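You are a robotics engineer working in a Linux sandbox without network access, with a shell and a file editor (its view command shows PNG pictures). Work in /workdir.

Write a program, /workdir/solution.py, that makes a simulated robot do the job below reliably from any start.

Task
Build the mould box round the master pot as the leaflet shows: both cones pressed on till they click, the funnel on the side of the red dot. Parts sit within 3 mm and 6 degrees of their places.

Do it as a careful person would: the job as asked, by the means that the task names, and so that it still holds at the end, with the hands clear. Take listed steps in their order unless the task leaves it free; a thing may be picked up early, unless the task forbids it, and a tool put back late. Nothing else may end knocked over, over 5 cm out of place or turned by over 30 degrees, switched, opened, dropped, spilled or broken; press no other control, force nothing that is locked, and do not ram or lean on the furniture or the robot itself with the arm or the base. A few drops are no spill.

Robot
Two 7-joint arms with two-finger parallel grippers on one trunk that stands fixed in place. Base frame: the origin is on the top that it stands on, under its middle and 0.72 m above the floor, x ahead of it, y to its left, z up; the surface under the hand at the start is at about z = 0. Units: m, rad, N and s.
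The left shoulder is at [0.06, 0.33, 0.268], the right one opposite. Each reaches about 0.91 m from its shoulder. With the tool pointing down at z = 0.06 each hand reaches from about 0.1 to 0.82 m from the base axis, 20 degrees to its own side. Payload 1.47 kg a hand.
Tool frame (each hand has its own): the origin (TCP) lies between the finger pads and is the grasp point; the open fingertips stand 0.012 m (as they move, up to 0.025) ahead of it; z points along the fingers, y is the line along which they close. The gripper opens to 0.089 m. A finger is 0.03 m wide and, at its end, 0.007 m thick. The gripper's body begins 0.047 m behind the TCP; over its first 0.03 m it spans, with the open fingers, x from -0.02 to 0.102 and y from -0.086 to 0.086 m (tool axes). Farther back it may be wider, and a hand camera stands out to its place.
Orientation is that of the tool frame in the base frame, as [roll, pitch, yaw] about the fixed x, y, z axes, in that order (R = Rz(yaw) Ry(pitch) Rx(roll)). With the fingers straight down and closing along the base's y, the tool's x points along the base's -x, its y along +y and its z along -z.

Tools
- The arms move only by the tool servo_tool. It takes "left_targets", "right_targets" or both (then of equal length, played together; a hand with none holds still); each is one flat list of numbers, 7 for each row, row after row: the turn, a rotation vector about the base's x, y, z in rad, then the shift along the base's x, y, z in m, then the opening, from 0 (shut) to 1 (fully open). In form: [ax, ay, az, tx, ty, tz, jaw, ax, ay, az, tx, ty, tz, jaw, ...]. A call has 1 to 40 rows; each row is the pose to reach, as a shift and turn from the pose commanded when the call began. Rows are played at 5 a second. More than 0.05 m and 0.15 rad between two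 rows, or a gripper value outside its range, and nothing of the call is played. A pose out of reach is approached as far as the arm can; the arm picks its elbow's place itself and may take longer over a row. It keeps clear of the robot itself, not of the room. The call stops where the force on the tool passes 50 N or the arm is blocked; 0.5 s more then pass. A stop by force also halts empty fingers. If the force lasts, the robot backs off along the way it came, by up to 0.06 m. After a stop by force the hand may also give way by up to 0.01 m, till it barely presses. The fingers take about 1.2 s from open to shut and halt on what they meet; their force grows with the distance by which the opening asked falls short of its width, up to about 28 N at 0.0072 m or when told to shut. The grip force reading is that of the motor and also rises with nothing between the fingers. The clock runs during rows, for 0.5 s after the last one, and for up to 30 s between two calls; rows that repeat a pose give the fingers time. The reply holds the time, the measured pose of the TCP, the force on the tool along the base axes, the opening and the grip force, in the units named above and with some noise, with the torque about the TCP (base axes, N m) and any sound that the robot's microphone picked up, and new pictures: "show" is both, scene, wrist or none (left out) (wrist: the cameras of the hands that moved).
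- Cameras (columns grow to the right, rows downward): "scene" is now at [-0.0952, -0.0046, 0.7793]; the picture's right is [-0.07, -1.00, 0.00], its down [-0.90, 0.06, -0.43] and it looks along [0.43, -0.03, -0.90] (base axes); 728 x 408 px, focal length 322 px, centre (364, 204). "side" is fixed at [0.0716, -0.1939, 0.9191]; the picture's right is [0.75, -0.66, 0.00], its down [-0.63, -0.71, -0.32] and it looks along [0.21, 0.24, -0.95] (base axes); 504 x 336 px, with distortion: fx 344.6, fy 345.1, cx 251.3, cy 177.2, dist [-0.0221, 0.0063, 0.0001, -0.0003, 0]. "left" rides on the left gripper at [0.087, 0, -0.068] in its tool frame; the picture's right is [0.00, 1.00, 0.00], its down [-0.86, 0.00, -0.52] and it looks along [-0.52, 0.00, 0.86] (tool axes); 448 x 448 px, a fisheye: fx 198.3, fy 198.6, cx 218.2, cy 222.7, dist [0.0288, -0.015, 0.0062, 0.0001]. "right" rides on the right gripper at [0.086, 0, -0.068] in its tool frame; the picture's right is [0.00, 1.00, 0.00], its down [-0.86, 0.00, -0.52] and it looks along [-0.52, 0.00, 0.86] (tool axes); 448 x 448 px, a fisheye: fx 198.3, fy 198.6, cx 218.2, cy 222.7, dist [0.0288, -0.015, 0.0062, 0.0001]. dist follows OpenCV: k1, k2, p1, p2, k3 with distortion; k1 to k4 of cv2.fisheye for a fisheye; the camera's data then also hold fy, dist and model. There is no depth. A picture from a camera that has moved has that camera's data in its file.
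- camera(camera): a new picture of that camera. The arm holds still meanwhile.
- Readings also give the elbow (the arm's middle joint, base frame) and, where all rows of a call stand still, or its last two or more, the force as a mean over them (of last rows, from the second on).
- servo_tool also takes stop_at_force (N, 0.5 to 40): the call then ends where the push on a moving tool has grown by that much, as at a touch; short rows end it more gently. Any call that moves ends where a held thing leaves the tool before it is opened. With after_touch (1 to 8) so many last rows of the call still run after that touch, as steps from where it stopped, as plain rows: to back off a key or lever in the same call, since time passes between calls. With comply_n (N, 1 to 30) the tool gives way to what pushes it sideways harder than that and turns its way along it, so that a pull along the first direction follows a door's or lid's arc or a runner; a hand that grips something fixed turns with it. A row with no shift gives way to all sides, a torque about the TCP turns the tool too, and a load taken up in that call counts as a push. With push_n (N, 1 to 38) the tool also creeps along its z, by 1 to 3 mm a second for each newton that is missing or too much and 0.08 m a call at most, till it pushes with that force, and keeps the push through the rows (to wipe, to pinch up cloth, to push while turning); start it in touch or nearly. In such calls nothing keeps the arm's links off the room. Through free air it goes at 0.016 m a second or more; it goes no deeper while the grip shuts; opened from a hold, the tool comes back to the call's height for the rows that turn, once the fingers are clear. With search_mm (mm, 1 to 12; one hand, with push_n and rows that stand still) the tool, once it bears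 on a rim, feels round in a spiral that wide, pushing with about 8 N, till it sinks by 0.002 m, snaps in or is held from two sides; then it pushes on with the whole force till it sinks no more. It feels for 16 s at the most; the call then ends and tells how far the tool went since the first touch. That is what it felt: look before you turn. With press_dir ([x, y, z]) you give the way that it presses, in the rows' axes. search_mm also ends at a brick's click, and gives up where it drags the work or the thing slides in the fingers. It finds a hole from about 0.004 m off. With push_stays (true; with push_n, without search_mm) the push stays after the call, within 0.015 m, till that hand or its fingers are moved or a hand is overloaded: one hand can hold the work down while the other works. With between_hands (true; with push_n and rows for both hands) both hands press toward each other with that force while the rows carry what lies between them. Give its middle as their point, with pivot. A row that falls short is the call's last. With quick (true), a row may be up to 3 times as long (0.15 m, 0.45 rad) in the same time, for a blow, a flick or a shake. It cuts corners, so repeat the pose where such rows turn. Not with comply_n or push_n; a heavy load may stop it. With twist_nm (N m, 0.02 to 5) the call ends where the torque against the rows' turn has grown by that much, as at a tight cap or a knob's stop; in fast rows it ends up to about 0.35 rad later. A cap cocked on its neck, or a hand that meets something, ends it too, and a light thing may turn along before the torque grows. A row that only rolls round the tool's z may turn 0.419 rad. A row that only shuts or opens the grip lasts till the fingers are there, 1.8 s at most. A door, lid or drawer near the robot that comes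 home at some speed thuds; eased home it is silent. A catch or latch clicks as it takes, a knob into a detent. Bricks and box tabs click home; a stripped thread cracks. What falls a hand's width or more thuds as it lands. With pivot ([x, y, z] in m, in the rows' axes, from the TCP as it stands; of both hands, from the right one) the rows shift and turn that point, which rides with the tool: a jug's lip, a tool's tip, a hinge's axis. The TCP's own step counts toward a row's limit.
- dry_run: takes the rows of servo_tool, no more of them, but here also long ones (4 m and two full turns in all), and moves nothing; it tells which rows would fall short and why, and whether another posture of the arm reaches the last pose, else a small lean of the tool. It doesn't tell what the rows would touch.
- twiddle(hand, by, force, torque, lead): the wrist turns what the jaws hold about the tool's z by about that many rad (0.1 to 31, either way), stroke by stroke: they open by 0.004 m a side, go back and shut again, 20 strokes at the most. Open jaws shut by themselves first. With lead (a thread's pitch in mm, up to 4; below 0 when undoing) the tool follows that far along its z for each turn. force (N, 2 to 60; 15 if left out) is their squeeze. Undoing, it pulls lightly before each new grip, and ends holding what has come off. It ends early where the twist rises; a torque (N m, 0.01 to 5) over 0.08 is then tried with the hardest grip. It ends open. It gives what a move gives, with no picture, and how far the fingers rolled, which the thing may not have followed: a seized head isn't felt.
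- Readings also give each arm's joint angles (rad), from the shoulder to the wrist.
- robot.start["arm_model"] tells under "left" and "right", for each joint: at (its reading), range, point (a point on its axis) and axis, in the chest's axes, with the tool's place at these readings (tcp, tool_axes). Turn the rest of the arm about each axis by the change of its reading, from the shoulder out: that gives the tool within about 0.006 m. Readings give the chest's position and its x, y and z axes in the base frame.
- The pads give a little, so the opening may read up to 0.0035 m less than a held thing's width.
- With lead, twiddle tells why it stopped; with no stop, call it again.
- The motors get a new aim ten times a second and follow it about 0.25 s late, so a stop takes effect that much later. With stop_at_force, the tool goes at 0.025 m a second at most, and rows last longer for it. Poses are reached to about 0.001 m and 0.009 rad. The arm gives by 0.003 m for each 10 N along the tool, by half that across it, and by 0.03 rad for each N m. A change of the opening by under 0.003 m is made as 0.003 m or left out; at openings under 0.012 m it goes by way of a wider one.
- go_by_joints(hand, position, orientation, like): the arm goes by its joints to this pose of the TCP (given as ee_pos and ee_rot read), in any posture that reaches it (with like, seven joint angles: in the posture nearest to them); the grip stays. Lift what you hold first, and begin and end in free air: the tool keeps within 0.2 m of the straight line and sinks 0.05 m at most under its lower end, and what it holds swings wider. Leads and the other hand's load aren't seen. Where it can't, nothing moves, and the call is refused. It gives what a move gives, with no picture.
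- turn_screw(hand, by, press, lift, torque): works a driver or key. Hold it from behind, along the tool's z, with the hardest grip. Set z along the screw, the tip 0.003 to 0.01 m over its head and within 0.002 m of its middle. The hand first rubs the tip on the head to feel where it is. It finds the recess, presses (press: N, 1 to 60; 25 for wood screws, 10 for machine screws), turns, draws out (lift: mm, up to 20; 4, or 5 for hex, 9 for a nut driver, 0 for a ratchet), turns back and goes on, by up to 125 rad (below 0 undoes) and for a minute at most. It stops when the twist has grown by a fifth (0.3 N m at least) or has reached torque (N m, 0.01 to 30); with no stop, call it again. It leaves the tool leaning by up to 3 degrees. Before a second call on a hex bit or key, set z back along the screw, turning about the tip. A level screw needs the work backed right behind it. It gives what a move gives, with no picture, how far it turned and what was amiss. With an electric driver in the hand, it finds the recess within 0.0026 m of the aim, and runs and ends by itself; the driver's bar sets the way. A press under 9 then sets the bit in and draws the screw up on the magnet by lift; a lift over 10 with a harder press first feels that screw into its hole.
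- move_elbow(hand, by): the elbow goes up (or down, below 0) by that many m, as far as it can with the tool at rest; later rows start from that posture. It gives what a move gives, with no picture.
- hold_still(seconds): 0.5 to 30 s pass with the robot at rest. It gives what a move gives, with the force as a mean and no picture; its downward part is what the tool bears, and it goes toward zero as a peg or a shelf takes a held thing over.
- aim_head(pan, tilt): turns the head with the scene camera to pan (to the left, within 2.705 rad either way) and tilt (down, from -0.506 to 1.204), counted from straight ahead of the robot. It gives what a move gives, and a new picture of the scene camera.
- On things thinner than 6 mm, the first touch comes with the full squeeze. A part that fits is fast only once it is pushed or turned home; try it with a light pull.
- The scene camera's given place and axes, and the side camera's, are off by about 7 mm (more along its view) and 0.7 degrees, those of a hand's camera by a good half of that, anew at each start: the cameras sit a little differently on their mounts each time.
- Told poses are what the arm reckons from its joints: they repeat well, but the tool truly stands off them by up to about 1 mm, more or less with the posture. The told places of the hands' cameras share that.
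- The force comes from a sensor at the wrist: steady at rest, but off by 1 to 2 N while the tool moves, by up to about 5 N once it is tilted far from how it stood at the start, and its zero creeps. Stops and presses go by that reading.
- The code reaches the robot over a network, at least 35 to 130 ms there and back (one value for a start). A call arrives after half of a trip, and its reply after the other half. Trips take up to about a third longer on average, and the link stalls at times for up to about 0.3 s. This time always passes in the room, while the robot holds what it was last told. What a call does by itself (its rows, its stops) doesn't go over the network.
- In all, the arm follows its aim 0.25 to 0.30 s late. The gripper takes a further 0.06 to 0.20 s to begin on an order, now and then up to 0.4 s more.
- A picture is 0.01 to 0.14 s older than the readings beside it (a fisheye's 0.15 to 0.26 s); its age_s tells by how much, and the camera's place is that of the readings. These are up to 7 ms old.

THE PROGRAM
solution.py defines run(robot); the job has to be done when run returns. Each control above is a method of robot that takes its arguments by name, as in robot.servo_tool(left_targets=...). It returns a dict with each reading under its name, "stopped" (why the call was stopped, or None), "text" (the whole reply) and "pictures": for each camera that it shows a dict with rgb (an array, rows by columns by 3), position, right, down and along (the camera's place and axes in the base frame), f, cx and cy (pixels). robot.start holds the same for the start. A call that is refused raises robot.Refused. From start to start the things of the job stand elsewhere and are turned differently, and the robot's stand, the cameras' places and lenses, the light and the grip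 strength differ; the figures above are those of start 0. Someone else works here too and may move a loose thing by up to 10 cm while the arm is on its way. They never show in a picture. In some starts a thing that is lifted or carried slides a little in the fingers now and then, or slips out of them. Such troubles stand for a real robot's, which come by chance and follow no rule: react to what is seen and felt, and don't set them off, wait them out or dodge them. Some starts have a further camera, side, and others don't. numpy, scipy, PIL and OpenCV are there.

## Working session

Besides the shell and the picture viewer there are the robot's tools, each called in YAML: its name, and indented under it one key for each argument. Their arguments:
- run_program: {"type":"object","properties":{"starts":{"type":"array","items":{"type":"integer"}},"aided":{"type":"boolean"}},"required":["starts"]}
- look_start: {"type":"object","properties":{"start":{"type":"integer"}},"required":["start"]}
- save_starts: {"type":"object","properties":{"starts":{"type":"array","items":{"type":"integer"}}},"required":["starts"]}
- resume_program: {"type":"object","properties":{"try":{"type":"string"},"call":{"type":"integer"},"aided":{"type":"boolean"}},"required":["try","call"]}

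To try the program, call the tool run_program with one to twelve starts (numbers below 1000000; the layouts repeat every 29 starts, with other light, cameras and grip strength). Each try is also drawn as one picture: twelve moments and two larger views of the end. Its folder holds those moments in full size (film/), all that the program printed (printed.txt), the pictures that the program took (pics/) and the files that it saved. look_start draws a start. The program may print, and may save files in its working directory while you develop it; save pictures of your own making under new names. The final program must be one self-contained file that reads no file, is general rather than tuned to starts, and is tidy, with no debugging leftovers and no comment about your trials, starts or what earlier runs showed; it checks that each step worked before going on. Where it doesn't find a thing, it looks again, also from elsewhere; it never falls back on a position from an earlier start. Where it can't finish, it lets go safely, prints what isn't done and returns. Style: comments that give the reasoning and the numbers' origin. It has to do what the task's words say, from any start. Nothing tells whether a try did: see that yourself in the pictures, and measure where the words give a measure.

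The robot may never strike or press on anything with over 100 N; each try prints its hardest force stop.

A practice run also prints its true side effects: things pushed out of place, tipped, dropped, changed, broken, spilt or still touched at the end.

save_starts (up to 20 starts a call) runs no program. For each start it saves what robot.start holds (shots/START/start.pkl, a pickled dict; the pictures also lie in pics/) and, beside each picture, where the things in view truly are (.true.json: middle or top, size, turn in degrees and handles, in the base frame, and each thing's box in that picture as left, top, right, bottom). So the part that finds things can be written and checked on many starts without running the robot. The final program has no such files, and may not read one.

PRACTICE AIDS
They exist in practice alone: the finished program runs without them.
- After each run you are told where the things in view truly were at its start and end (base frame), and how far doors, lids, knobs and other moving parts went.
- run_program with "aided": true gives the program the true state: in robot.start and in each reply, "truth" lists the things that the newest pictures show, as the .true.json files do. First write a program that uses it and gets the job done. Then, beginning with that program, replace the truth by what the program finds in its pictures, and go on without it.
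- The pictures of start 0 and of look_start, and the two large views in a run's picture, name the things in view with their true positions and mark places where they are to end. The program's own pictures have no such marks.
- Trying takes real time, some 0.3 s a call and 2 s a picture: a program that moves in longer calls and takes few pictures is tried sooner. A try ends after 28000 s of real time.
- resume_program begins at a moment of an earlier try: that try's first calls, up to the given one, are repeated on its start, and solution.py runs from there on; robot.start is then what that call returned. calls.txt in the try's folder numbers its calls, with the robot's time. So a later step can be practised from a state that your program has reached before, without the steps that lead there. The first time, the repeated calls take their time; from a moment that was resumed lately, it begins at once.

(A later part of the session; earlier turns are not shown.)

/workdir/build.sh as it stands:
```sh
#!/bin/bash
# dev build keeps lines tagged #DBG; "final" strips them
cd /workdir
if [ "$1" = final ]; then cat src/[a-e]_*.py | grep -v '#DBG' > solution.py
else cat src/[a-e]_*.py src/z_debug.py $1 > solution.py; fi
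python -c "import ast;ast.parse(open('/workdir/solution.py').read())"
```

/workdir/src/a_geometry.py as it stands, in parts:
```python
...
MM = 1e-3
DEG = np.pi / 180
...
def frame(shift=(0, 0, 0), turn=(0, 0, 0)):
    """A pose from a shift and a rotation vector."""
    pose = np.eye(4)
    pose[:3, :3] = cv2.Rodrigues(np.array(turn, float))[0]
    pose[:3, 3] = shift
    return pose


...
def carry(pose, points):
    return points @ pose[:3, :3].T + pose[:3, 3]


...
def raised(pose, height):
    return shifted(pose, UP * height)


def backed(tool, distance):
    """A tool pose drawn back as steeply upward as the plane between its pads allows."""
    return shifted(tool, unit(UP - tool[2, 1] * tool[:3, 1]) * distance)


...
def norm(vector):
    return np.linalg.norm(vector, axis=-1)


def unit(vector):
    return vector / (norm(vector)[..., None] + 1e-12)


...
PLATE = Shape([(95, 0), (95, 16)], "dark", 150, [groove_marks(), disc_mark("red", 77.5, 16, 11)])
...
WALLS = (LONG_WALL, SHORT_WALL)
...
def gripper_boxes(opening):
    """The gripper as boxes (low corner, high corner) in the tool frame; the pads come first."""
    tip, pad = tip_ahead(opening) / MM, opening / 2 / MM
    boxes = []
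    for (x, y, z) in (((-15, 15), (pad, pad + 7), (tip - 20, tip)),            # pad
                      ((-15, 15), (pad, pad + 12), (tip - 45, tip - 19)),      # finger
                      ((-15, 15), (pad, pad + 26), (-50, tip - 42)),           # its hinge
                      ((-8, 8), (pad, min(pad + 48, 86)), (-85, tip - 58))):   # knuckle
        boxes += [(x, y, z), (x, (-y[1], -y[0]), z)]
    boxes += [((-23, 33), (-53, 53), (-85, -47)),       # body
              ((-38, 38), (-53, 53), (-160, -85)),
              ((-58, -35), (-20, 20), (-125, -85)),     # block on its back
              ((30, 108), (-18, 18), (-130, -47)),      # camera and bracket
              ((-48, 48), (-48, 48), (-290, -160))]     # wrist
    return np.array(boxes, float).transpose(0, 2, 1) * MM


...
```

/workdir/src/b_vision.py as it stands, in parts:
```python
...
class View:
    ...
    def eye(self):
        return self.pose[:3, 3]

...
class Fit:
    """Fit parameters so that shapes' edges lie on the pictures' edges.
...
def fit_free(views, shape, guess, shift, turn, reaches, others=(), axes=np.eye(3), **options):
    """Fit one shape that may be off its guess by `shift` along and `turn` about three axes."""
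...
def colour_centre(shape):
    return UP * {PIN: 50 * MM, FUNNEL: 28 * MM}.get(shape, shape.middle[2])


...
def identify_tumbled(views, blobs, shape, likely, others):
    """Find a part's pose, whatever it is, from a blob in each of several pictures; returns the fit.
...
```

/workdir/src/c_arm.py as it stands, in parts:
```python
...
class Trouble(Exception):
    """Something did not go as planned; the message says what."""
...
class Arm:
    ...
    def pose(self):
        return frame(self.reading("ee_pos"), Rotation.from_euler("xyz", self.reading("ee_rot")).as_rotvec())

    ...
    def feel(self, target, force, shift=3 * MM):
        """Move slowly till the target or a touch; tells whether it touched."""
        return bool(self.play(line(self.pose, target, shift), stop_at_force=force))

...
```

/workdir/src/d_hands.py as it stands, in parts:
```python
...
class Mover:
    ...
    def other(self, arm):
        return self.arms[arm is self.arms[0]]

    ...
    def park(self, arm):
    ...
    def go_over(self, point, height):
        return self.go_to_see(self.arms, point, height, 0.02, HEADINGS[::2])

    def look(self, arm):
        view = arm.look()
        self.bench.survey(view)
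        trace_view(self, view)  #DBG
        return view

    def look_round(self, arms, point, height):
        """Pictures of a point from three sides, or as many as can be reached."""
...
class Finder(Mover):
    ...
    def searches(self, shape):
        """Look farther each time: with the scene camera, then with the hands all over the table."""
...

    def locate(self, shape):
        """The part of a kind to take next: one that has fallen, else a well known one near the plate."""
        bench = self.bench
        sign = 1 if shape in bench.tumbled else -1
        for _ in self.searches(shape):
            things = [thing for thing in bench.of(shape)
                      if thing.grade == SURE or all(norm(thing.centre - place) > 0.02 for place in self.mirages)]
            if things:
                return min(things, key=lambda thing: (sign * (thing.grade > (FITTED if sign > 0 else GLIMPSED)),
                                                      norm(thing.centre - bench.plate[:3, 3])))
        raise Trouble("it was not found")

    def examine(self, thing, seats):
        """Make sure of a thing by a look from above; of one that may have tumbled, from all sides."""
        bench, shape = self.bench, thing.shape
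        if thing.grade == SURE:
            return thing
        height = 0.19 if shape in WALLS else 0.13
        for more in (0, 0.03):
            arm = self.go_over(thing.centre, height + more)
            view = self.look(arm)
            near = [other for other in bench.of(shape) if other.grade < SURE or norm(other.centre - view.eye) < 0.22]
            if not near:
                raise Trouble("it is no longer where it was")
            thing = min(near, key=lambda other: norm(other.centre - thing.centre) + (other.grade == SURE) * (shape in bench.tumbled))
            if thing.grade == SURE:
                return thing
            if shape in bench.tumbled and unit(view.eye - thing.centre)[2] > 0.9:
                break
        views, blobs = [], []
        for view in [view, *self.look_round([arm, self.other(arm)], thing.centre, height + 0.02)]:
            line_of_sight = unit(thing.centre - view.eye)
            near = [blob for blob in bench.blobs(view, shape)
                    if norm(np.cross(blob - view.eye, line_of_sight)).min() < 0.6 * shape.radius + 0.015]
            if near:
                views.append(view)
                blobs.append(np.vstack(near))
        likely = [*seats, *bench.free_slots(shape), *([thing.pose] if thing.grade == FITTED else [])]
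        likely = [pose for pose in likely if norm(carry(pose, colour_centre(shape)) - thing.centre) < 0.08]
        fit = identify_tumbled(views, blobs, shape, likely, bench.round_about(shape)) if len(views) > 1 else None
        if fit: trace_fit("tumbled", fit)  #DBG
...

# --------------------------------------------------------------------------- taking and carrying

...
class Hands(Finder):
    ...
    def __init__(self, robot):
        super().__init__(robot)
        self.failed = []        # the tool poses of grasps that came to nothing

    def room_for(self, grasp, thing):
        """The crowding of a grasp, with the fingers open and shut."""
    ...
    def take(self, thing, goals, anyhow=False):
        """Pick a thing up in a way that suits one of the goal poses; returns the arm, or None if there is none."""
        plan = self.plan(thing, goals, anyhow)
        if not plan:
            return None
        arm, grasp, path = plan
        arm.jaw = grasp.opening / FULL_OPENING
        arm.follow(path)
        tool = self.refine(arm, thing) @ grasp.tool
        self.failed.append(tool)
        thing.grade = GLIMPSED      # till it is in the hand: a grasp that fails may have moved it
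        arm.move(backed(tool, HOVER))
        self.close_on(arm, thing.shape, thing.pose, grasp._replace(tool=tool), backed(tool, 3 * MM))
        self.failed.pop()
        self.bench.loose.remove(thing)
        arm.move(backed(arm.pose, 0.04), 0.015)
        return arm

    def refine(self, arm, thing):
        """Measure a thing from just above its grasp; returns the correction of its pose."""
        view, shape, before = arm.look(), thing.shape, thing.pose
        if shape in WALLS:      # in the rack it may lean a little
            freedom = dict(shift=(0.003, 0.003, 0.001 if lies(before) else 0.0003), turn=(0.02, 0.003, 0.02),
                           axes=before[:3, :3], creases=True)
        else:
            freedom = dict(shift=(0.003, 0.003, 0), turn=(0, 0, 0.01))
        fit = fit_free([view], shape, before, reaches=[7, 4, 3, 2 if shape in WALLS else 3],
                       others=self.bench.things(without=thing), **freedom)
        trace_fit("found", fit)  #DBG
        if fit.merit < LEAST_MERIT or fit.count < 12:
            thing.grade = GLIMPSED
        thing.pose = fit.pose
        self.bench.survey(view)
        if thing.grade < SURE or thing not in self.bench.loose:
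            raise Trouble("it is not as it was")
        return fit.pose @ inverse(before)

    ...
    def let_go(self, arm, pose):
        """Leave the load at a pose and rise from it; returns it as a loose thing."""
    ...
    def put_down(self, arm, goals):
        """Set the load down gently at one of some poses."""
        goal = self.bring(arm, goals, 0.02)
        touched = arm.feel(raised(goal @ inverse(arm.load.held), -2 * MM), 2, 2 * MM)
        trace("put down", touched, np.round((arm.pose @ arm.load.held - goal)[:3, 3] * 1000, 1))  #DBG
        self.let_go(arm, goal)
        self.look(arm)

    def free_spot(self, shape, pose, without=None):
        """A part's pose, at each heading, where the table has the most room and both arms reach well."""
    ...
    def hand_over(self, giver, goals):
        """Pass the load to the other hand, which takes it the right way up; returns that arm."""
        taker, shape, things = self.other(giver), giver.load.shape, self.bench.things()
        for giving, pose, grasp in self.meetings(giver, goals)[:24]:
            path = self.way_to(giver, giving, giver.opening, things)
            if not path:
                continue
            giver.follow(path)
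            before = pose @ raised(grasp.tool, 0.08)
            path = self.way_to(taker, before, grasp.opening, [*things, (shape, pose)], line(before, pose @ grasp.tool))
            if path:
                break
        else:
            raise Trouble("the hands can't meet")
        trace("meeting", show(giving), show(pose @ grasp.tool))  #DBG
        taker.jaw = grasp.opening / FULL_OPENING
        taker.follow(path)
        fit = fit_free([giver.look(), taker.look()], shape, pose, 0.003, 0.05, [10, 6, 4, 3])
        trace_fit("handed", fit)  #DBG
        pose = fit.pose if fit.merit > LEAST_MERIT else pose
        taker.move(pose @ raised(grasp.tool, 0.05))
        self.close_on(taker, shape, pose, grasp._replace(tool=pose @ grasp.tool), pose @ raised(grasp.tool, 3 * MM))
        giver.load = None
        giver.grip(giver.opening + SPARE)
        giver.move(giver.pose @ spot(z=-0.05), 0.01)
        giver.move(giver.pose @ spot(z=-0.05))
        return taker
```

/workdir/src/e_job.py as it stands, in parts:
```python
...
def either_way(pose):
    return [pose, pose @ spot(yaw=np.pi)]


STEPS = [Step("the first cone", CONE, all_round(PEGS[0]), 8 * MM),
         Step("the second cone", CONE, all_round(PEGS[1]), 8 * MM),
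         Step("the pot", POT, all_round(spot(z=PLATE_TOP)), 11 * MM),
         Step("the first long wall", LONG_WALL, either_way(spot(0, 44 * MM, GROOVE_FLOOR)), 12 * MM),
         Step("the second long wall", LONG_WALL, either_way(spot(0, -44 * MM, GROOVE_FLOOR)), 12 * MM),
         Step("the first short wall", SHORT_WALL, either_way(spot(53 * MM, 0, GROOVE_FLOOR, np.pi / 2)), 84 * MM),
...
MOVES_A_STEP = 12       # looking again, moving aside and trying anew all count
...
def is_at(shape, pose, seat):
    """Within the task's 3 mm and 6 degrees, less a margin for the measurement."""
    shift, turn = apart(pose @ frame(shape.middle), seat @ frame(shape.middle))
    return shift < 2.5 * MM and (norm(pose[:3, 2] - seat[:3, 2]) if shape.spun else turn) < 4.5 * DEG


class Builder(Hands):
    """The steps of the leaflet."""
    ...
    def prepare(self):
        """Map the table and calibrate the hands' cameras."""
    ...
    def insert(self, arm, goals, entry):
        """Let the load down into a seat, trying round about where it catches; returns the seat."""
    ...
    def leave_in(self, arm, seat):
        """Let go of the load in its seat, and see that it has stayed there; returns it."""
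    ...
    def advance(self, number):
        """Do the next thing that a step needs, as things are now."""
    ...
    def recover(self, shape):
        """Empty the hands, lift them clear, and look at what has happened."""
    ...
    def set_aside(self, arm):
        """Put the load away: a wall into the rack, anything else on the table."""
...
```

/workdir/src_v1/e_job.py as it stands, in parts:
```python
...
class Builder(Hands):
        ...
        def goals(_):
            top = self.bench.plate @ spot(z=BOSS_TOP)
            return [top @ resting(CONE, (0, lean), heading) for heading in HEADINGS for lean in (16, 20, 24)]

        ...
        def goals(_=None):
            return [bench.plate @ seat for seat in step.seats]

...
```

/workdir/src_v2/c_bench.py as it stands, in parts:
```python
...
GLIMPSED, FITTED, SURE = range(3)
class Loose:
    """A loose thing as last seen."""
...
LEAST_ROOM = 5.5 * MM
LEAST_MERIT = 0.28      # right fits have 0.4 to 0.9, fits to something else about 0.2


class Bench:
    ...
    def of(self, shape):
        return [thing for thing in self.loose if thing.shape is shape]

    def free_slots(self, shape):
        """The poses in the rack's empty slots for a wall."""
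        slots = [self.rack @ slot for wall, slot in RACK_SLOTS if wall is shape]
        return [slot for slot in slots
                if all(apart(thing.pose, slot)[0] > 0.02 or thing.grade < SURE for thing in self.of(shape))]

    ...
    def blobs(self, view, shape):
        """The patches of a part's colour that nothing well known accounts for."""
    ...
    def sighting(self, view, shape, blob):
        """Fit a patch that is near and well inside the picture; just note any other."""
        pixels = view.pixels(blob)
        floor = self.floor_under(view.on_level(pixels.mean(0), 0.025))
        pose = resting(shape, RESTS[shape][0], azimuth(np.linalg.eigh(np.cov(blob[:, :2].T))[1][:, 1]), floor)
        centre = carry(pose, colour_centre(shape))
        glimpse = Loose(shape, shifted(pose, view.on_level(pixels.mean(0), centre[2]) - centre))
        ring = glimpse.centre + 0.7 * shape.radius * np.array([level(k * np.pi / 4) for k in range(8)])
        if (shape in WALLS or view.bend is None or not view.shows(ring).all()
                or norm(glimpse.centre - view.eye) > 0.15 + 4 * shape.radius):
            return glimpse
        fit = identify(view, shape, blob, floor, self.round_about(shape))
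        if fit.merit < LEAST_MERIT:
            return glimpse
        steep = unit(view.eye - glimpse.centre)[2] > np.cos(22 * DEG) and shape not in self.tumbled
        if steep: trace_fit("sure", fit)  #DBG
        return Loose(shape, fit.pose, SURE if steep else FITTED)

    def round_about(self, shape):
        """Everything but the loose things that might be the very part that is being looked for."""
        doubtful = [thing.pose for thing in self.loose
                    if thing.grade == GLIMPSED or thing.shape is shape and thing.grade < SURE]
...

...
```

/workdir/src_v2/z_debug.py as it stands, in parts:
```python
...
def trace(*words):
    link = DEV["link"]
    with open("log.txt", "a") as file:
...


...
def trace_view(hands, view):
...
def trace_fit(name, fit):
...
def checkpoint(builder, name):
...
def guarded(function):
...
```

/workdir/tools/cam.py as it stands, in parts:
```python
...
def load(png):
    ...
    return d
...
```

```bash
cd /workdir && cat src/e_job.py src/z_debug.py; cat exp/full.py
```

```text
# --------------------------------------------------------------------------- the job

GROOVE_FLOOR = 4 * MM
BRIDGE_SEAT = 72 * MM       # groove floor + the short walls' notches (76) - the bridge's feet (8)

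# A step of the leaflet: the part, its poses in the plate's frame (any one will do), and the
# height above them at which it would first touch if it missed its seat.
Step = namedtuple("Step", "name shape seats entry")


def either_way(pose):
    return [pose, pose @ spot(yaw=np.pi)]


STEPS = [Step("the first cone", CONE, all_round(PEGS[0]), 8 * MM),
         Step("the second cone", CONE, all_round(PEGS[1]), 8 * MM),
         Step("the pot", POT, all_round(spot(z=PLATE_TOP)), 11 * MM),
         Step("the first long wall", LONG_WALL, either_way(spot(0, 44 * MM, GROOVE_FLOOR)), 12 * MM),
         Step("the second long wall", LONG_WALL, either_way(spot(0, -44 * MM, GROOVE_FLOOR)), 12 * MM),
         Step("the first short wall", SHORT_WALL, either_way(spot(53 * MM, 0, GROOVE_FLOOR, np.pi / 2)), 84 * MM),
         Step("the second short wall", SHORT_WALL, either_way(spot(-53 * MM, 0, GROOVE_FLOOR, np.pi / 2)), 84 * MM),
         Step("the bridge", BRIDGE, [spot(z=BRIDGE_SEAT)], 16 * MM),
         Step("the weight pin", PIN, all_round(spot(z=PLATE_TOP + POT.high[2])), 32 * MM),
         Step("the funnel", FUNNEL, all_round(spot(36 * MM, 0, BRIDGE_SEAT + 12 * MM)), 12 * MM)]
MOVES_A_STEP = 12       # looking again, moving aside and trying anew all count

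# Where a part that has caught on an edge is tried next: two rings round the aim.
PECKS = [np.zeros(3), *(level(k * 120 * DEG + turn) * 1.2 * MM for turn in (0, 60 * DEG) for k in range(3)),
         *(level(k * 144 * DEG) * 2.6 * MM for k in range(5))]


def is_at(shape, pose, seat):
    """Within the task's 3 mm and 6 degrees, less a margin for the measurement."""
    shift, turn = apart(pose @ frame(shape.middle), seat @ frame(shape.middle))
    return shift < 2.5 * MM and (norm(pose[:3, 2] - seat[:3, 2]) if shape.spun else turn) < 4.5 * DEG


class Builder(Hands):
    """The steps of the leaflet."""

    def overviews(self):
        """Pictures of the whole table: from the head as it is, from the head aimed anew, from the hands."""
        yield View(self.link.picture("scene"))
        for pan in (0.0, 0.4):
            yield View(self.link.call("aim_head", pan=pan, tilt=1.1)["pictures"]["scene"])
        for arm in self.arms:
            self.go_to_best([arm], [tool_pose((0.26, 0.1 * arm.side, 0.34), 0)], 0, FULL_OPENING)
            yield arm.look()

    def prepare(self):
        """Map the table and calibrate the hands' cameras."""
        bench = self.bench
        for arm in self.arms:
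            arm.move(raised(arm.pose, 0.36 - arm.pose[2, 3]))
            self.park(arm)
        for overview in self.overviews():
            plate = find_plate(overview)
            rack = None if plate is None else find_rack(overview, plate)
            if rack is not None:
                bench.plate, bench.rack, bench.leaflet = plate, rack, find_leaflet(overview, plate)
                if bench.leaflet is not None:
                    break
        if bench.rack is None:
            raise Trouble("the plate and the rack of walls were not found")
        trace("scene", show(bench.plate), show(bench.rack), show(bench.leaflet))  #DBG
        bench.loose = [Loose(shape, bench.rack @ slot, SURE) for shape, slot in RACK_SLOTS]
        views, plates = zip(*(self.calibrate(arm) for arm in self.arms))
        views, plate = sum(views, []), between(*plates, 0.5)
        # The overview is off by up to 2 cm; the plate, now measured, tells by how much.
        shift = frame(plate[:3, 3] - bench.plate[:3, 3])
        overview.pose, bench.plate, bench.rack = shift @ overview.pose, plate, shift @ bench.rack
        if bench.leaflet is not None:
            bench.leaflet = shift @ bench.leaflet
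        self.measure_rack(views)
        for view in (overview, *views):
            bench.survey(view)
        trace_view(self, view)  #DBG

    def calibrate(self, arm):
        """Find the camera's true mount from three sides of the plate; returns the views and the plate."""
        for height in (0.19, 0.22):
            views = self.look_round([arm], self.bench.plate[:3, 3], height)
            guess = next((plate for plate in map(find_plate, views) if plate is not None), self.bench.plate)
            fit = Fit(views, lambda x: [(PLATE, guess @ spot(x[0], x[1], 0, x[2]))],
                      [0.02, 0.02, 0.1, 0.005, 0.005, 0.008, 0.008, 0.008, 0.008], [14, 10, 6, 4, 3, 2, 2],
                      [(BOSS, guess)], lambda x: HAND_CAMERA @ frame(x[3:6], x[6:]))
            trace(f"calibrated {arm.name} {len(views)}", show(fit.pose), np.round(fit.x * 1000, 1), f"{fit.merit:.2f}")  #DBG
            if len(views) > 1 and fit.merit > 0.5:
                arm.mount = fit.lens(fit.x)
                return views, fit.pose
        raise Trouble(f"the {arm.name} hand's camera does not make out the plate")

    def measure_rack(self, views):
        bench = self.bench
        fit = Fit(views, lambda x: [(shape, bench.rack @ spot(x[0], x[1], 0, x[2]) @ slot) for shape, slot in RACK_SLOTS],
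                  [0.01, 0.01, 0.05], [10, 7, 4, 3, 2], [(RACK, bench.rack)])
        bench.rack = bench.rack @ spot(fit.x[0], fit.x[1], 0, fit.x[2])
        bench.loose = [Loose(shape, bench.rack @ slot, SURE) for shape, slot in RACK_SLOTS]
        trace("rack", show(bench.rack), f"{fit.merit:.2f}")  #DBG

    def measure_load(self, arm, view):
        """The fit of the held part.  One picture can't tell a slide down from a shift sideways
        well, so a slide is only believed where it is too large for an error of the grasp."""
        shape, tool = arm.load.shape, arm.pose
        guess, axes = tool @ arm.load.held, tool[:3, :3]
        middle = carry(guess, shape.middle)

        def layout(x):
            return [(shape, shifted(turned(guess, axes @ x[3:6], middle), axes @ x[:3] - UP * x[6]))]

        depth, pitch = (0.0002, 0.01) if shape.spun else (0.002, 0.03)
        fit = Fit([view], layout, [0.0005, 0.001, depth / 4, 0.004, pitch, 0.01, 0.008], [14, 9, 6, 4, 3],
                  creases=not shape.spun)
        if fit.x[6] > 3 * MM and fit.merit > LEAST_MERIT:
            trace_fit("SLID", fit)  #DBG
            arm.load = arm.load._replace(held=inverse(tool) @ fit.pose)
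            return fit
        return Fit([view], layout, [0.003, 0.001, depth, 0.004, pitch, 0.01, 1e-6], [8, 6, 4, 3], creases=not shape.spun)

    def sight(self, arm, goal):
        """One picture of the load and the box: the tool pose that puts the load at a goal."""
        bench, view = self.bench, arm.look()
        load = self.measure_load(arm, view)
        trace_fit("held", load)  #DBG
        if load.merit < LEAST_MERIT:
            raise Trouble("it has shifted in the fingers")
        box = [(PLATE, np.eye(4)), *(part for part in bench.built.values() if not part[0].spun)]
        others = [(other, bench.plate @ seat) for other, seat in bench.on_plate() if other.spun]
        plate = Fit([view], lambda x: [(part, bench.plate @ frame(x[:3], x[3:]) @ seat) for part, seat in box],
                    [0.001] * 3 + [0.003, 0.003, 0.006], [4, 3, 2], [*others, (arm.load.shape, load.pose)])
        trace_fit("plate", plate)  #DBG
        return plate.pose @ inverse(bench.plate) @ goal @ inverse(load.pose) @ arm.pose

    def insert(self, arm, goals, entry):
        """Let the load down into a seat, trying round about where it catches; returns the seat."""
        goal = self.bring(arm, goals, entry + 16 * MM)
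        arm.feel(raised(self.sight(arm, goal), entry + 4 * MM), 3, 5 * MM)
        for peck in PECKS:
            tool = self.sight(arm, goal)
            aim = shifted(tool, peck)
            arm.settle(raised(aim, entry + 3 * MM))
            # A wall's groove is tight and may need a firm push; the pads hold about 20 N.
            for force in (3, 10):
                arm.feel(raised(aim, -6 * MM), force)
                height = arm.pose[2, 3] - tool[2, 3]
                trace(f"DEPTH {NAMES[arm.load.shape]} {force} N {np.round((arm.pose - tool)[:3, 3] * 1000, 1)}")  #DBG
                if height < 4 * MM:
                    return goal
            arm.move(raised(arm.pose, max(entry - height, 0) + 4 * MM), 0.01)
        raise Trouble("it would not go in")

    def press_home(self, arm):
        """A cone clicks at 9 to 20 N; the arm gives by 0.3 mm for each of them."""
        for force in (15, 20, 28):
            if not self.link.clicked:
                arm.play(line(arm.pose, raised(arm.pose, -force * 0.5 * MM), 2 * MM), stop_at_force=force)
                trace("press", force, self.link.clicked, arm.reading("force"))  #DBG
        if not self.link.clicked:
            raise Trouble("it did not click")

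    def leave_in(self, arm, seat):
        """Let go of the load in its seat, and see that it has stayed there; returns it."""
        thing = self.let_go(arm, seat)
        fit = fit_free([arm.look()], thing.shape, seat, 0.001, 0.01, [4, 3, 2], self.bench.things(without=thing),
                       creases=not thing.shape.spun)
        trace_fit("seated", fit)  #DBG
        if fit.merit < 0.45:
            raise Trouble("it is not seen in its place")
        thing.grade = SURE
        return thing

    def fetch(self, thing, goals):
        """The arm that holds a thing ready for a goal, or None if it had to be put elsewhere first."""
        shape, lean = thing.shape, lean_of(thing.pose) / DEG
        if shape is CONE and lies(thing.pose):
            # The gripper can't get level so near the plate.  Set down on the boss and leaning
            # by about 20 degrees, the cone rights itself.
            top = self.bench.plate @ spot(z=BOSS_TOP)
            goals = [top @ resting(CONE, lean, heading) for heading in HEADINGS for lean in (16, 20, 24)]
            arm = self.take(thing, goals)
            if arm:
                return self.put_down(arm, goals)
        else:
            arm = self.take(thing, goals)
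            if arm:
                return arm
        usual = shape is CONE or shape not in WALLS and min(abs(lean - rest) for rest in RESTS[shape]) < 25
        giver = None if usual else self.take(thing, [], anyhow=True)
        if giver:
            return self.hand_over(giver, goals)
        if not self.move_aside(thing):
            thing.grade = GLIMPSED
            raise Trouble("no way to take it was found")
        return None

    def advance(self, number):
        """Do the next thing that a step needs, as things are now."""
        bench, step = self.bench, STEPS[number]
        goals = [bench.plate @ seat for seat in step.seats]

        def is_home():
            return (any(is_at(step.shape, thing.pose, goal) for goal in goals)
                    and (step.shape is not CONE or self.link.clicked))

        thing = self.examine(self.locate(step.shape), goals[:2])
        arm = None if is_home() else self.fetch(thing, goals)
        if arm:
            seat = self.insert(arm, goals, step.entry)
            if step.shape is CONE:
                self.press_home(arm)
            thing = self.leave_in(arm, seat)
        if thing in bench.loose and thing.grade == SURE and is_home():
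            bench.loose.remove(thing)
            bench.built[number] = step.shape, step.seats[0]
            self.link.clicked = False

    def recover(self, shape):
        """Empty the hands, lift them clear, and look at what has happened."""
        bench = self.bench
        bench.tumbled.add(shape)
        for arm in sorted(self.arms, key=lambda arm: bool(arm.load)):
            load, arm.load = arm.load, None
            if load and arm.opening > 3 * MM:
                arm.load = load._replace(width=arm.opening)
                self.set_aside(arm)
            elif load:
                below = arm.pose[:3, 3] * (1, 1, 0)
                bench.loose.append(Loose(shape, shifted(resting(shape, RESTS[shape][0], 0), below)))
                arm.feel(backed(arm.pose, max(0.02, 0.16 - arm.pose[2, 3])), 8, 5 * MM)
                self.look(arm)
            elif apart(arm.pose, arm.park)[0] > 0.02:
                arm.feel(backed(arm.pose, np.clip(0.14 - arm.pose[2, 3], 0, HOVER)), 8, 5 * MM)
                self.look(arm)

    def set_aside(self, arm):
        """Put the load away: a wall into the rack, anything else on the table."""
        shape, held, _ = arm.load
        arm.feel(backed(arm.pose, 0.04), 15, 5 * MM)
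        slots = [pose for slot in self.bench.free_slots(shape) for pose in either_way(slot)]
        try:
            self.leave_in(arm, self.insert(arm, slots, 12 * MM))
        except Trouble:
            if arm.load:
                self.put_down(arm, self.free_spot(shape, arm.pose @ held))

    def build(self):
        for number, step in enumerate(STEPS):
            trace("=====", step.name)  #DBG
            self.failed, self.mirages, problem = [], [], None
            for _ in range(MOVES_A_STEP):
                if number in self.bench.built:
                    break
                try:
                    if any(arm.load for arm in self.arms):
                        self.recover(step.shape)
                    self.advance(number)
                except Trouble as trouble:
                    problem = trouble
                    trace("TROUBLE", trouble)  #DBG
                    with contextlib.suppress(Trouble):
                        self.recover(step.shape)
            if number not in self.bench.built:
                raise Trouble(f"{step.name}: {problem}")
            self.bench.tumbled.discard(step.shape)
            checkpoint(self, f"built{number + 1}")  #DBG
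        for arm in self.arms:
            self.park(arm)


# =========================================================================== development only
import os, pickle, time
NAMES = {v: k for k, v in list(globals().items()) if isinstance(v, Shape)}
DEV = dict(calls=0, truth={}, tiles=[], t0=time.time(), link=None, sheet=0)
TRUE_NAMES = {"register cone": CONE, "master pot": POT, "weight pin": PIN, "small funnel": FUNNEL,
              "pouring bridge": BRIDGE, "long wall": LONG_WALL, "short wall": SHORT_WALL}
np.set_printoptions(suppress=True, linewidth=200)


def trace(*words):
    link = DEV["link"]
    with open("log.txt", "a") as file:
        print(f"[{DEV['calls']} {link.readings['time_s'] if link else 0:.0f}s]", *words, file=file)


def show(pose):
    if pose is None:
        return "None"
    if pose[2, 2] < 0.3 and abs(pose[2, 1]) < 0.3:
        return f"{np.round(pose[:3, 3] * 1000).astype(int)} h{wrap(azimuth(pose[:3, 1]) + np.pi / 2) / DEG:.0f} t{np.arctan2(pose[2, 0], -pose[2, 2]) / DEG:.0f}"
    if abs(pose[2, 1]) >= 0.3:
        return f"{np.round(pose[:3, 3] * 1000).astype(int)} x{np.round(pose[:3, 0], 2)} z{np.round(pose[:3, 2], 2)}"
    return f"{np.round(pose[:3, 3] * 1000, 1)} yaw{azimuth(pose[:3, 0]) / DEG:.1f} lean{lean_of(pose) / DEG:.1f}"


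def trace_call(link, control, arguments, reply):
    DEV["link"] = link
    DEV["calls"] += 1
    if control == "dry_run" and "every row" not in reply["text"]:
        trace("   dry:", reply["text"][:150])
    if "truth" in reply and reply.get("pictures"):
        DEV["truth"] = reply["truth"]
    extra = {k: v for k, v in reply.items() if not k.startswith(("left_", "right_")) and k not in
             ("stopped", "text", "time_s", "pictures", "chest position", "chest axes", "head pan, tilt", "truth", "taken")}
    extra = {k: v for k, v in extra.items() if "allow a turn" not in k and "stopped in row" not in k}
    if control == "servo_tool" and (extra or (reply["stopped"] and "as much as was asked" not in reply["stopped"])):
        trace("   reply:", reply["stopped"], extra)


def true_of(shape, point):
    truth = DEV["truth"]
    things = truth.get("things", []) if isinstance(truth, dict) else truth
    things = [t for t in things if TRUE_NAMES.get(t["name"]) is shape]
    return min(things, key=lambda t: norm(t["centre"] - point), default=None)


def trace_view(hands, view):
    words = []
    for thing in hands.bench.loose:
        if thing.shape in WALLS and thing.grade == SURE and lean_of(thing.pose) < 0.05:
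            continue
        middle = carry(thing.pose, thing.shape.middle)
        true = true_of(thing.shape, middle)
        error = f" e{np.round((middle - true['centre']) * 1000).astype(int)}" if true and thing.grade else ""
        yaw = azimuth(thing.pose[:3, 2 if lies(thing.pose) else 0]) / DEG
        words.append(f"{NAMES[thing.shape]}{np.round(middle[:2] * 1000).astype(int)} l{lean_of(thing.pose) / DEG:.0f} y{yaw:.0f} g{thing.grade}{error}")
    trace("map", " | ".join(w for w in words if w not in DEV.get("words", ())), "; all:", "".join(sorted(w[0] for w in words)))
    DEV["words"] = words


def trace_fit(name, fit):
    trace(f"   fit {name}: x {np.round(fit.x * 1000, 1)} swell {fit.swell:.1f} merit {fit.merit:.2f} n {fit.count}")
    things = fit.layout(fit.x)
    if name in ("sure", "plate"):
        return
    for view in {id(m[0]): m[0] for m in fit.matches}.values():
        image = np.clip(view.rgb, 0, 255).astype(np.uint8)[..., ::-1]
        matches = [m for m in fit.matches if m[0] is view]
        model = np.vstack([view.pixels(carry(things[m[1]][1], m[2])) for m in matches])
        low = np.maximum(model.min(0) - 22, 0).astype(int)
        high = np.minimum(model.max(0) + 22, view.size).astype(int)
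        if (high <= low).any():
            continue
        scale = 330 / max(high - low)
        image = cv2.resize(image[low[1]:high[1], low[0]:high[0]], None, fx=scale, fy=scale, interpolation=cv2.INTER_CUBIC)
        found = np.vstack([m[3][m[5]] for m in matches])
        for points, colour in ((found, (0, 255, 0)), (model, (255, 0, 255))):
            for point in np.round((points - low + 0.5) * scale - 0.5).astype(int):
                cv2.circle(image, tuple(int(v) for v in point), 1 if scale > 3 else 0, colour, -1)
        tile = np.zeros((332, 332, 3), np.uint8)
        tile[:image.shape[0], :image.shape[1]] = image
        cv2.putText(tile, f"{DEV['calls']} {name} {fit.merit:.2f}", (3, 15), 0, 0.5, (0, 255, 255), 1)
        cv2.imwrite(f"fit_{DEV['calls']:04d}_{len(DEV['tiles']):03d}_{name}.jpg", tile, [1, 92])
        DEV["tiles"].append(name)


class _Saver(pickle.Pickler):
    def persistent_id(self, thing):
        return NAMES[thing] if isinstance(thing, Shape) else None


class _Loader(pickle.Unpickler):
    def persistent_load(self, name):
        return globals()[name]


def checkpoint(builder, name):
    bench = builder.bench
    state = dict(bench={k: v for k, v in vars(bench).items() if k != "loose"}, loose=[vars(t) for t in bench.loose],
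                 arms=[{k: v for k, v in vars(arm).items() if k not in ("link", "load")} for arm in builder.arms], calls=DEV["calls"])
    with open(f"state_{name}.pkl", "wb") as file:
        _Saver(file).dump(state)
    trace(f"CHECKPOINT {name} real {time.time() - DEV['t0']:.0f}s")


def restore(builder, path):
    state = _Loader(open(path, "rb")).load()
    vars(builder.bench).update(state["bench"])
    builder.bench.loose = [Loose(**t) for t in state["loose"]]
    for arm, values in zip(builder.arms, state["arms"]):
        vars(arm).update(values)
    DEV["calls"], DEV["link"] = state["calls"], builder.link


def guarded(function):
    import traceback
    def run(robot):
        try:
            function(robot)
            print(f"finished, real {time.time() - DEV['t0']:.0f}s")
        except Exception:
            trace("CRASH", traceback.format_exc())
            print(''.join(traceback.format_exc().splitlines(True)[-4:]))
    return run


def trace_look(arm):
    with open("looks.pkl", "ab") as file:
        _Saver(file).dump(dict(calls=DEV["calls"] + 1, name=arm.name, tool=arm.pose, mount=arm.mount, opening=arm.opening, load=arm.load and tuple(arm.load)))
@guarded
def run(robot):
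    b = Builder(robot)
    b.prepare()
    checkpoint(b, "prepared")
    b.build()
```

```bash
cd /workdir && python - <<'EOF'
import re
def sub(path, old, new, count=1):
    s = open(path).read()
    assert s.count(old) >= 1, (path, old)
    open(path, 'w').write(s.replace(old, new) if count == 0 else s.replace(old, new, count))

# 1. merits
sub('src/c_bench.py', "LEAST_MERIT = 0.28      # right fits have 0.4 to 0.9, fits to something else about 0.2\n",
    "# A right fit has a merit of 0.6 to 0.9, or from 0.4 on where the fingers hide much of a small\n"
    "# part.  A fit to half of a part comes to about 0.4, one to something else to about 0.2.\n"
    "POOR_FIT, FAIR_FIT, GOOD_FIT = 0.28, 0.42, 0.5\n")
sub('src/c_bench.py', """        if fit.merit < LEAST_MERIT:
            return glimpse
        steep = unit(view.eye - glimpse.centre)[2] > np.cos(22 * DEG) and shape not in self.tumbled
        if steep: trace_fit("sure", fit)  #DBG
        return Loose(shape, fit.pose, SURE if steep else FITTED)
""", """        if fit.merit < POOR_FIT:
            return glimpse
        steep = unit(view.eye - glimpse.centre)[2] > np.cos(22 * DEG)
        if steep: trace_fit("sure", fit)  #DBG
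        sure = steep and fit.merit > GOOD_FIT and shape not in self.tumbled
        return Loose(shape, fit.pose, SURE if sure else FITTED)
""")
sub('src/d_hands.py', "if fit.merit < LEAST_MERIT or fit.count < 12:", "if fit.merit < GOOD_FIT or fit.count < 12:")
sub('src/d_hands.py', "fit.merit > LEAST_MERIT else pose", "fit.merit > FAIR_FIT else pose")
sub('src/e_job.py', "fit.x[6] > 3 * MM and fit.merit > LEAST_MERIT", "fit.x[6] > 3 * MM and fit.merit > POOR_FIT")
sub('src/e_job.py', "if load.merit < LEAST_MERIT:", "if load.merit < (POOR_FIT if arm.load.shape.spun else FAIR_FIT):")
sub('src/e_job.py', "if fit.merit < 0.45:", "if fit.merit < FAIR_FIT:")
sub('src/e_job.py', "len(views) > 1 and fit.merit > 0.5", "len(views) > 1 and fit.merit > GOOD_FIT")

# 2. examine, split in two
s = open('src/d_hands.py').read()
a = s.index("    def locate(self, shape):")
b = s.index("# --------------------------------------------------------------------------- taking and carrying")
s = s[:a] + '''    def locate(self, shape):
        """The part of a kind to take next: one that has fallen, else a well known one near the plate."""
        bench = self.bench

        def rank(thing):
            later = thing.grade == SURE if shape in bench.tumbled else thing.grade == GLIMPSED
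            return later, norm(thing.centre - bench.plate[:3, 3])

        def is_mirage(thing):
            return thing.grade < SURE and any(norm(thing.centre - place) < 0.02 for place in self.mirages)

        for _ in self.searches(shape):
            things = [thing for thing in bench.of(shape) if not is_mirage(thing)]
            if things:
                return min(things, key=rank)
        raise Trouble("it was not found")

    def examine(self, thing, seats):
        """Make sure of a thing by a look from above, and if that leaves doubt, from all sides."""
        bench, shape = self.bench, thing.shape
        height = 0.19 if shape in WALLS else 0.13
        for more in (0, 0.03):
            if thing.grade == SURE:
                return thing
            arm = self.go_over(thing.centre, height + more)
            view, centre = self.look(arm), thing.centre
            # The look has renewed the map; a fallen part is not to be mixed up with its twin.
            near = [other for other in bench.of(shape) if other.grade < SURE
                    or shape not in bench.tumbled and norm(other.centre - view.eye) < 0.22]
            if not near:
                raise Trouble("it is no longer where it was")
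            thing = min(near, key=lambda other: norm(other.centre - centre))
            if shape in bench.tumbled and unit(view.eye - thing.centre)[2] > 0.9:
                break
        if thing.grade < SURE:
            sides = self.look_round([arm, self.other(arm)], thing.centre, height + 0.02)
            self.make_out(thing, [view, *sides], seats)
            trace_view(self, view)  #DBG
        return thing

    def make_out(self, thing, views, seats):
        """Find how a thing lies, be it in any way at all, from several pictures."""
        bench, shape, seen = self.bench, thing.shape, {}
        for view in views:
            line_of_sight = unit(thing.centre - view.eye)
            near = [blob for blob in bench.blobs(view, shape)
                    if norm(np.cross(blob - view.eye, line_of_sight)).min() < 0.6 * shape.radius + 0.015]
            if near:
                seen[view] = np.vstack(near)
        likely = [*seats, *bench.free_slots(shape), *([thing.pose] if thing.grade == FITTED else [])]
        likely = [pose for pose in likely if norm(carry(pose, colour_centre(shape)) - thing.centre) < 0.08]
        if len(seen) > 1:
            fit = identify_tumbled(list(seen), list(seen.values()), shape, likely, bench.round_about(shape))
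            trace_fit("tumbled", fit)  #DBG
            thing.pose, thing.grade = (fit.pose, SURE) if fit.merit > FAIR_FIT else (thing.pose, GLIMPSED)
        elif thing.grade == FITTED:     # in a cramped place, the view from above has to do
            thing.grade = SURE
        if thing.grade < SURE:
            self.mirages.append(thing.centre)
            bench.loose.remove(thing)
            raise Trouble("it could not be made out")
        bench.loose = [other for other in bench.loose if other.shape is not shape or other.grade > GLIMPSED
                       or norm(other.centre - thing.centre) > shape.radius]
        bench.tumbled.discard(shape)


''' + s[b:]
open('src/d_hands.py', 'w').write(s)

sub('src/d_hands.py', """        self.failed = []        # the tool poses of grasps that came to nothing
""", """        self.failed = []        # the tool poses of grasps that came to nothing
        self.handled = False    # whether the fingers have been at the part in this attempt
""")
sub('src/d_hands.py', """        thing.grade = GLIMPSED      # till it is in the hand: a grasp that fails may have moved it
""", """        thing.grade, self.handled = GLIMPSED, True      # a grasp that fails may move it
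""")
sub('src/e_job.py', """        bench = self.bench
        bench.tumbled.add(shape)
        for arm in sorted(""", """        bench = self.bench
        if self.handled:
            bench.tumbled.add(shape)
        for arm in sorted(""")
sub('src/e_job.py', """        thing = self.examine(self.locate(step.shape), goals[:2])
""", """        self.handled = False
        thing = self.examine(self.locate(step.shape), goals[:2])
""")
# 3. the camera's bracket doesn't go between the rack's walls
sub('src/a_geometry.py', "((30, 108), (-18, 18), (-130, -47)),", "((30, 108), (-23, 23), (-130, -47)),")
EOF
grep -n LEAST_MERIT src/*.py; cat tools/offplan.py | head -60; cat tools/sm.sh tools/lg.sh
```

```text
import sys,os; sys.path.insert(0,'/workdir'); os.chdir('/tmp')
from solution import *
class Fake:
    Refused=ValueError
    def __init__(s):
        s.start=dict(time_s=0)
        for n,sg in (('left',1),('right',-1)):
            p=Arm(None,n).park
            s.start.update({n+'_ee_pos':p[:3,3],n+'_ee_rot':Rotation.from_matrix(p[:3,:3]).as_euler('xyz'),n+'_opening':0.0887,n+'_joint angles':[-1.75,0.34,0,1.28,0,1.52,0]})
    def dry_run(s,**k): return dict(text='every row is in reach',stopped=None)
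b=Builder(Fake())
layouts=pickle.load(open('/workdir/tools/layouts.pkl','rb'))
if __name__=='__main__':
  for n in map(int,sys.argv[1:]): plan_layout(b,n,layouts[n])
#!/bin/bash
# sm.sh RUN : one block per start with the notable events
cd /workdir/runs
for d in $(ls -d $1_start* | sort -t t -k3 -n); do
 echo "## $d: $(grep -c 'CHECKPOINT built' $d/log.txt) built, $(tail -1 $d/log.txt | cut -d']' -f1)] dry-fails $(grep -c 'dry:' $d/log.txt) depth-tries $(grep -c DEPTH $d/log.txt)"
 awk '/=====/{step=$0; sub(/.*===== (the )?/,"",step)} /TROUBLE|CRASH|SLID|no plan|meeting|tumbled:|unwind|pop|thud/{print "   " step ": " $0}' $d/log.txt | sed -E 's/  +/ /g; s/\[ /[/g' | cut -c1-${W:-130} | head -${N:-8}
done
#!/bin/bash
# lg.sh RUN_startN from to : log lines between two call numbers
f=/workdir/runs/$1/log.txt; [ -f $f ] || f=/workdir/runs/$1/printed.txt
awk -v a=${2:-0} -v b=${3:-99999} '{n=substr($1,2)+0; if(n>=a&&n<=b)print}' $f | grep -v -E "${4:-fit (sure|found)|CHECKPOINT}" | sed -E 's/  +/ /g; s/\[ /[/g; s/stopped in row [0-9]+ \([a-z]+ hand\): //; s/; the commanded pose[^{]*//; s/the force on the tool changed by as much as was asked/touch/' | cut -c1-${W:-170}
```

```bash
cd /workdir && cat exp/plan.py && ./build.sh exp/plan.py && rm -f /tmp/log.txt && (time python tools/offplan.py $(seq 0 14) > /tmp/op1.txt 2>&1 & cd /workdir; python tools/offplan.py $(seq 15 28) > /tmp/op2.txt 2>&1; wait); cat /tmp/op1.txt /tmp/op2.txt | cut -c1-220
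```

```text
def set_layout(b, things):
    bench = b.bench = Bench()
    walls = [t["centre"] for t in things if t["name"].endswith(" wall")]
    x, y = np.mean([w[0] for w in walls]), walls[0][1]
    bench.rack, bench.plate = spot(x, y, 0, -np.pi / 2), spot(x - 0.0025, y - 0.215, 0, -np.pi / 2)
    bench.loose = [Loose(shape, bench.rack @ slot, SURE) for shape, slot in RACK_SLOTS]
    for t in things:
        shape = TRUE_NAMES.get(t["name"])
        if t["name"] == "mould box leaflet":
            yaw = (t["yaw"] + 90) * DEG
            bench.leaflet = spot(*(np.array(t["centre"]) - 0.074 * level(yaw))[:2], 0, yaw)
        if shape and shape not in WALLS:
            pose = resting(shape, 90 if shape is PIN else t["tilt"], (t["yaw"] - 90 * (shape is PIN)) * DEG)
            pose = shifted(pose, (np.array(t["centre"]) - carry(pose, shape.middle)) * (1, 1, 0))
            bench.loose.append(Loose(shape, pose, SURE))


def plan_layout(b, number, things, steps=range(10)):
    set_layout(b, things)
    bench, out = b.bench, []

    def take(thing, goals, anyhow=False):
        t0, c0 = time.time(), DEV["calls"]
        plan = b.plan(thing, goals, anyhow)
        word = f"{NAMES[thing.shape][:5]}{'~' if anyhow else ''}"
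        if plan:
            arm, grasp, path = plan
            s = arm.strain(grasp.tool)
            if s > 1 or anyhow or DEV["calls"] - c0 > 4 or time.time() - t0 > 8:
                out.append(f"{word} {arm.name[0]} s{s:.1f} t{np.arctan2(grasp.tool[2, 0], -grasp.tool[2, 2]) / DEG:.0f} d{DEV['calls'] - c0} {time.time() - t0:.0f}s")
            raise StopIteration
        out.append(f"{word} NONE d{DEV['calls'] - c0}")
    b.take = take
    for k, step in enumerate(STEPS):
        thing = min(bench.of(step.shape), key=lambda t: norm(t.centre - bench.plate[:3, 3]))
        if k in steps:
            trace("=====", number, step.name)
            try:
                b.fetch(thing, [bench.plate @ s for s in step.seats])
            except StopIteration:
                pass
            except Trouble as e:
                out.append(f"!!{e}")
        bench.loose.remove(thing)
        bench.built[k] = step.shape, step.seats[0]
    print(number, " | ".join(out), flush=True)


@guarded
def run(robot):
    b = Builder(robot)
    odd = abs(robot.start["left_ee_pos"][0] - 0.3737) > 1e-3
    for arm in b.arms:
        arm.move(raised(arm.pose, 0.36 - arm.pose[2, 3]))
        b.park(arm)
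    layouts = pickle.load(open("/workdir/tools/layouts.pkl", "rb"))
    for number in LAYOUTS[odd::2]:
        plan_layout(b, number, layouts[number])

LAYOUTS = list(range(29))
0 
1 PIN l s1.5 t-13 d2 1s
2 BRIDG l s1.5 t-0 d2 1s
3 CONE r s2.1 t-5 d2 2s | LONG_ l s1.2 t20 d2 1s
4 PIN NONE d0 | PIN~ l s3.9 t-15 d2 2s
5 CONE NONE d0 | CONE~ l s0.2 t0 d2 4s | CONE NONE d0 | CONE~ r s0.0 t0 d2 2s | FUNNE l s2.5 t40 d2 2s
6 LONG_ l s1.2 t20 d2 1s | PIN NONE d0 | PIN~ l s0.0 t-0 d2 2s
7 FUNNE NONE d0 | FUNNE~ l s0.0 t-0 d2 1s
8 
9 CONE NONE d0 | CONE~ l s0.0 t0 d2 3s | CONE r s2.4 t-5 d2 2s
10 PIN r s2.3 t-7 d2 1s
11 LONG_ l s1.2 t20 d2 1s | PIN NONE d0 | PIN~ l s0.0 t0 d2 2s
12 
13 CONE NONE d0 | CONE~ r s0.0 t0 d2 3s | PIN NONE d0 | PIN~ r s0.0 t0 d2 1s
14 BRIDG l s4.9 t0 d2 1s | PIN r s3.3 t-13 d2 1s
15 CONE NONE d0 | CONE~ l s0.0 t-15 d2 3s
16 CONE NONE d0 | CONE~ l s0.6 t0 d2 3s | PIN l s1.5 t-13 d2 1s
17 LONG_ l s1.3 t-15 d2 1s | PIN l s1.6 t-7 d2 1s
18 CONE NONE d0 | CONE~ r s1.2 t-15 d2 2s | CONE r s9.3 t5 d2 1s | POT r s1.5 t-25 d2 2s | SHORT l s2.1 t0 d2 1s
19 CONE l s1.1 t-5 d2 2s
20 CONE NONE d0 | CONE~ l s0.6 t-15 d2 3s | SHORT l s2.1 t0 d2 1s
21 CONE r s3.3 t-0 d2 1s | BRIDG NONE d0 | BRIDG~ l s8.6 t0 d2 2s | PIN NONE d0 | PIN~ l s0.0 t0 d2 2s
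22 CONE r s2.5 t-5 d2 2s
23 CONE r s4.9 t-5 d2 1s | POT r s1.4 t-15 d2 2s | LONG_ l s6.1 t-30 d2 1s | SHORT l s2.7 t0 d2 1s
24 FUNNE NONE d0 | FUNNE~ r s0.0 t0 d2 1s
25 CONE r s2.4 t-5 d2 2s | PIN l s6.0 t-7 d2 1s
26 CONE NONE d0 | CONE~ r s0.0 t0 d2 3s | PIN l s5.8 t-7 d2 1s
27 BRIDG l s2.2 t-15 d2 0s | PIN NONE d0 | PIN~ l s0.0 t-0 d2 2s
28 CONE NONE d0 | CONE~ r s1.3 t-15 d2 2s | LONG_ l s1.2 t20 d2 1s
real	3m29.757s
user	3m19.723s
sys	0m8.275s
```

```bash
cd /workdir && python - <<'EOF'
s = open('src/e_job.py').read()
a = s.index("    def set_aside(self, arm):")
s = s[:a] + '''    def set_aside(self, arm):
        """Put the load away: a wall into the rack, anything else on the table."""
        shape, held, _ = arm.load
        arm.feel(backed(arm.pose, 0.04), 15, 5 * MM)
        slots = [pose for slot in self.bench.free_slots(shape) for pose in either_way(slot)]
        if slots:
            with contextlib.suppress(Trouble):
                self.leave_in(arm, self.insert(arm, slots, 12 * MM))
        if arm.load:
            self.put_down(arm, self.free_spot(shape, arm.pose @ held))

    def complete(self, number):
        """Work at a step till its part is seen in its seat."""
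        step, problem = STEPS[number], "its part did not stay in its seat"
        trace("=====", step.name)  #DBG
        self.failed, self.mirages = [], []
        for _ in range(MOVES_A_STEP):
            try:
                if any(arm.load for arm in self.arms):
                    self.recover(step.shape)
                self.advance(number)
            except Trouble as trouble:
                problem = trouble
                trace("TROUBLE", trouble)  #DBG
                with contextlib.suppress(Trouble):
                    self.recover(step.shape)
            if number in self.bench.built:
                self.bench.tumbled.discard(step.shape)
                checkpoint(self, f"built{number + 1}")  #DBG
                return
        raise Trouble(f"{step.name}: {problem}")

    def review(self):
        """See the finished box from three sides, and strike off any part that has left its seat."""
        bench = self.bench
        views = self.look_round(self.arms, bench.plate[:3, 3], 0.23)
        things = [(PLATE, np.eye(4)), *bench.built.values()]
        plate = Fit(views, lambda x: [(part, bench.plate @ frame(x[:3], x[3:]) @ seat) for part, seat in things],
                    [0.001] * 3 + [0.003, 0.003, 0.006], [4, 3, 2]).pose
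        for number, (shape, seat) in list(bench.built.items()):
            others = [(other, plate @ place) for other, place in things if place is not seat]
            fit = fit_free(views, shape, plate @ seat, 0.002, 0.03, [6, 4, 3, 2], others)
            trace_fit("final", fit)  #DBG
            # The cones and the pot may be too well hidden inside the box to judge them by.
            if fit.count > 60 and (fit.merit < POOR_FIT or not is_at(shape, fit.pose, plate @ seat)):
                del bench.built[number]

    def withdraw(self):
        """Leave the hands empty and out of the way, whatever has happened."""
        for arm in sorted(self.arms, key=lambda arm: bool(arm.load)):
            with contextlib.suppress(Trouble):
                if arm.load:
                    self.recover(arm.load.shape)
            with contextlib.suppress(Trouble):
                if arm.load:        # at worst it is set down on whatever lies below
                    arm.feel(raised(arm.pose, -arm.pose[2, 3]), 2, 5 * MM)
                    self.let_go(arm, arm.pose @ arm.load.held)
            with contextlib.suppress(Trouble):
                self.park(arm)


def run(robot):
    builder = Builder(robot)
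    try:
        builder.prepare()
        checkpoint(builder, "prepared")  #DBG
        for number in range(len(STEPS)):
            builder.complete(number)
        builder.review()
    except Trouble as trouble:
        print(f"Stopped at {trouble}.")
    finally:
        builder.withdraw()
    missing = [step.name for number, step in enumerate(STEPS) if number not in builder.bench.built]
    print(f"Not in place: {', '.join(missing)}." if missing else "The mould box is built.")
'''
open('src/e_job.py', 'w').write(s)
open('exp/full.py', 'w').write("run = guarded(run)\n")
EOF
./build.sh exp/full.py
```

```text
(no output)
```

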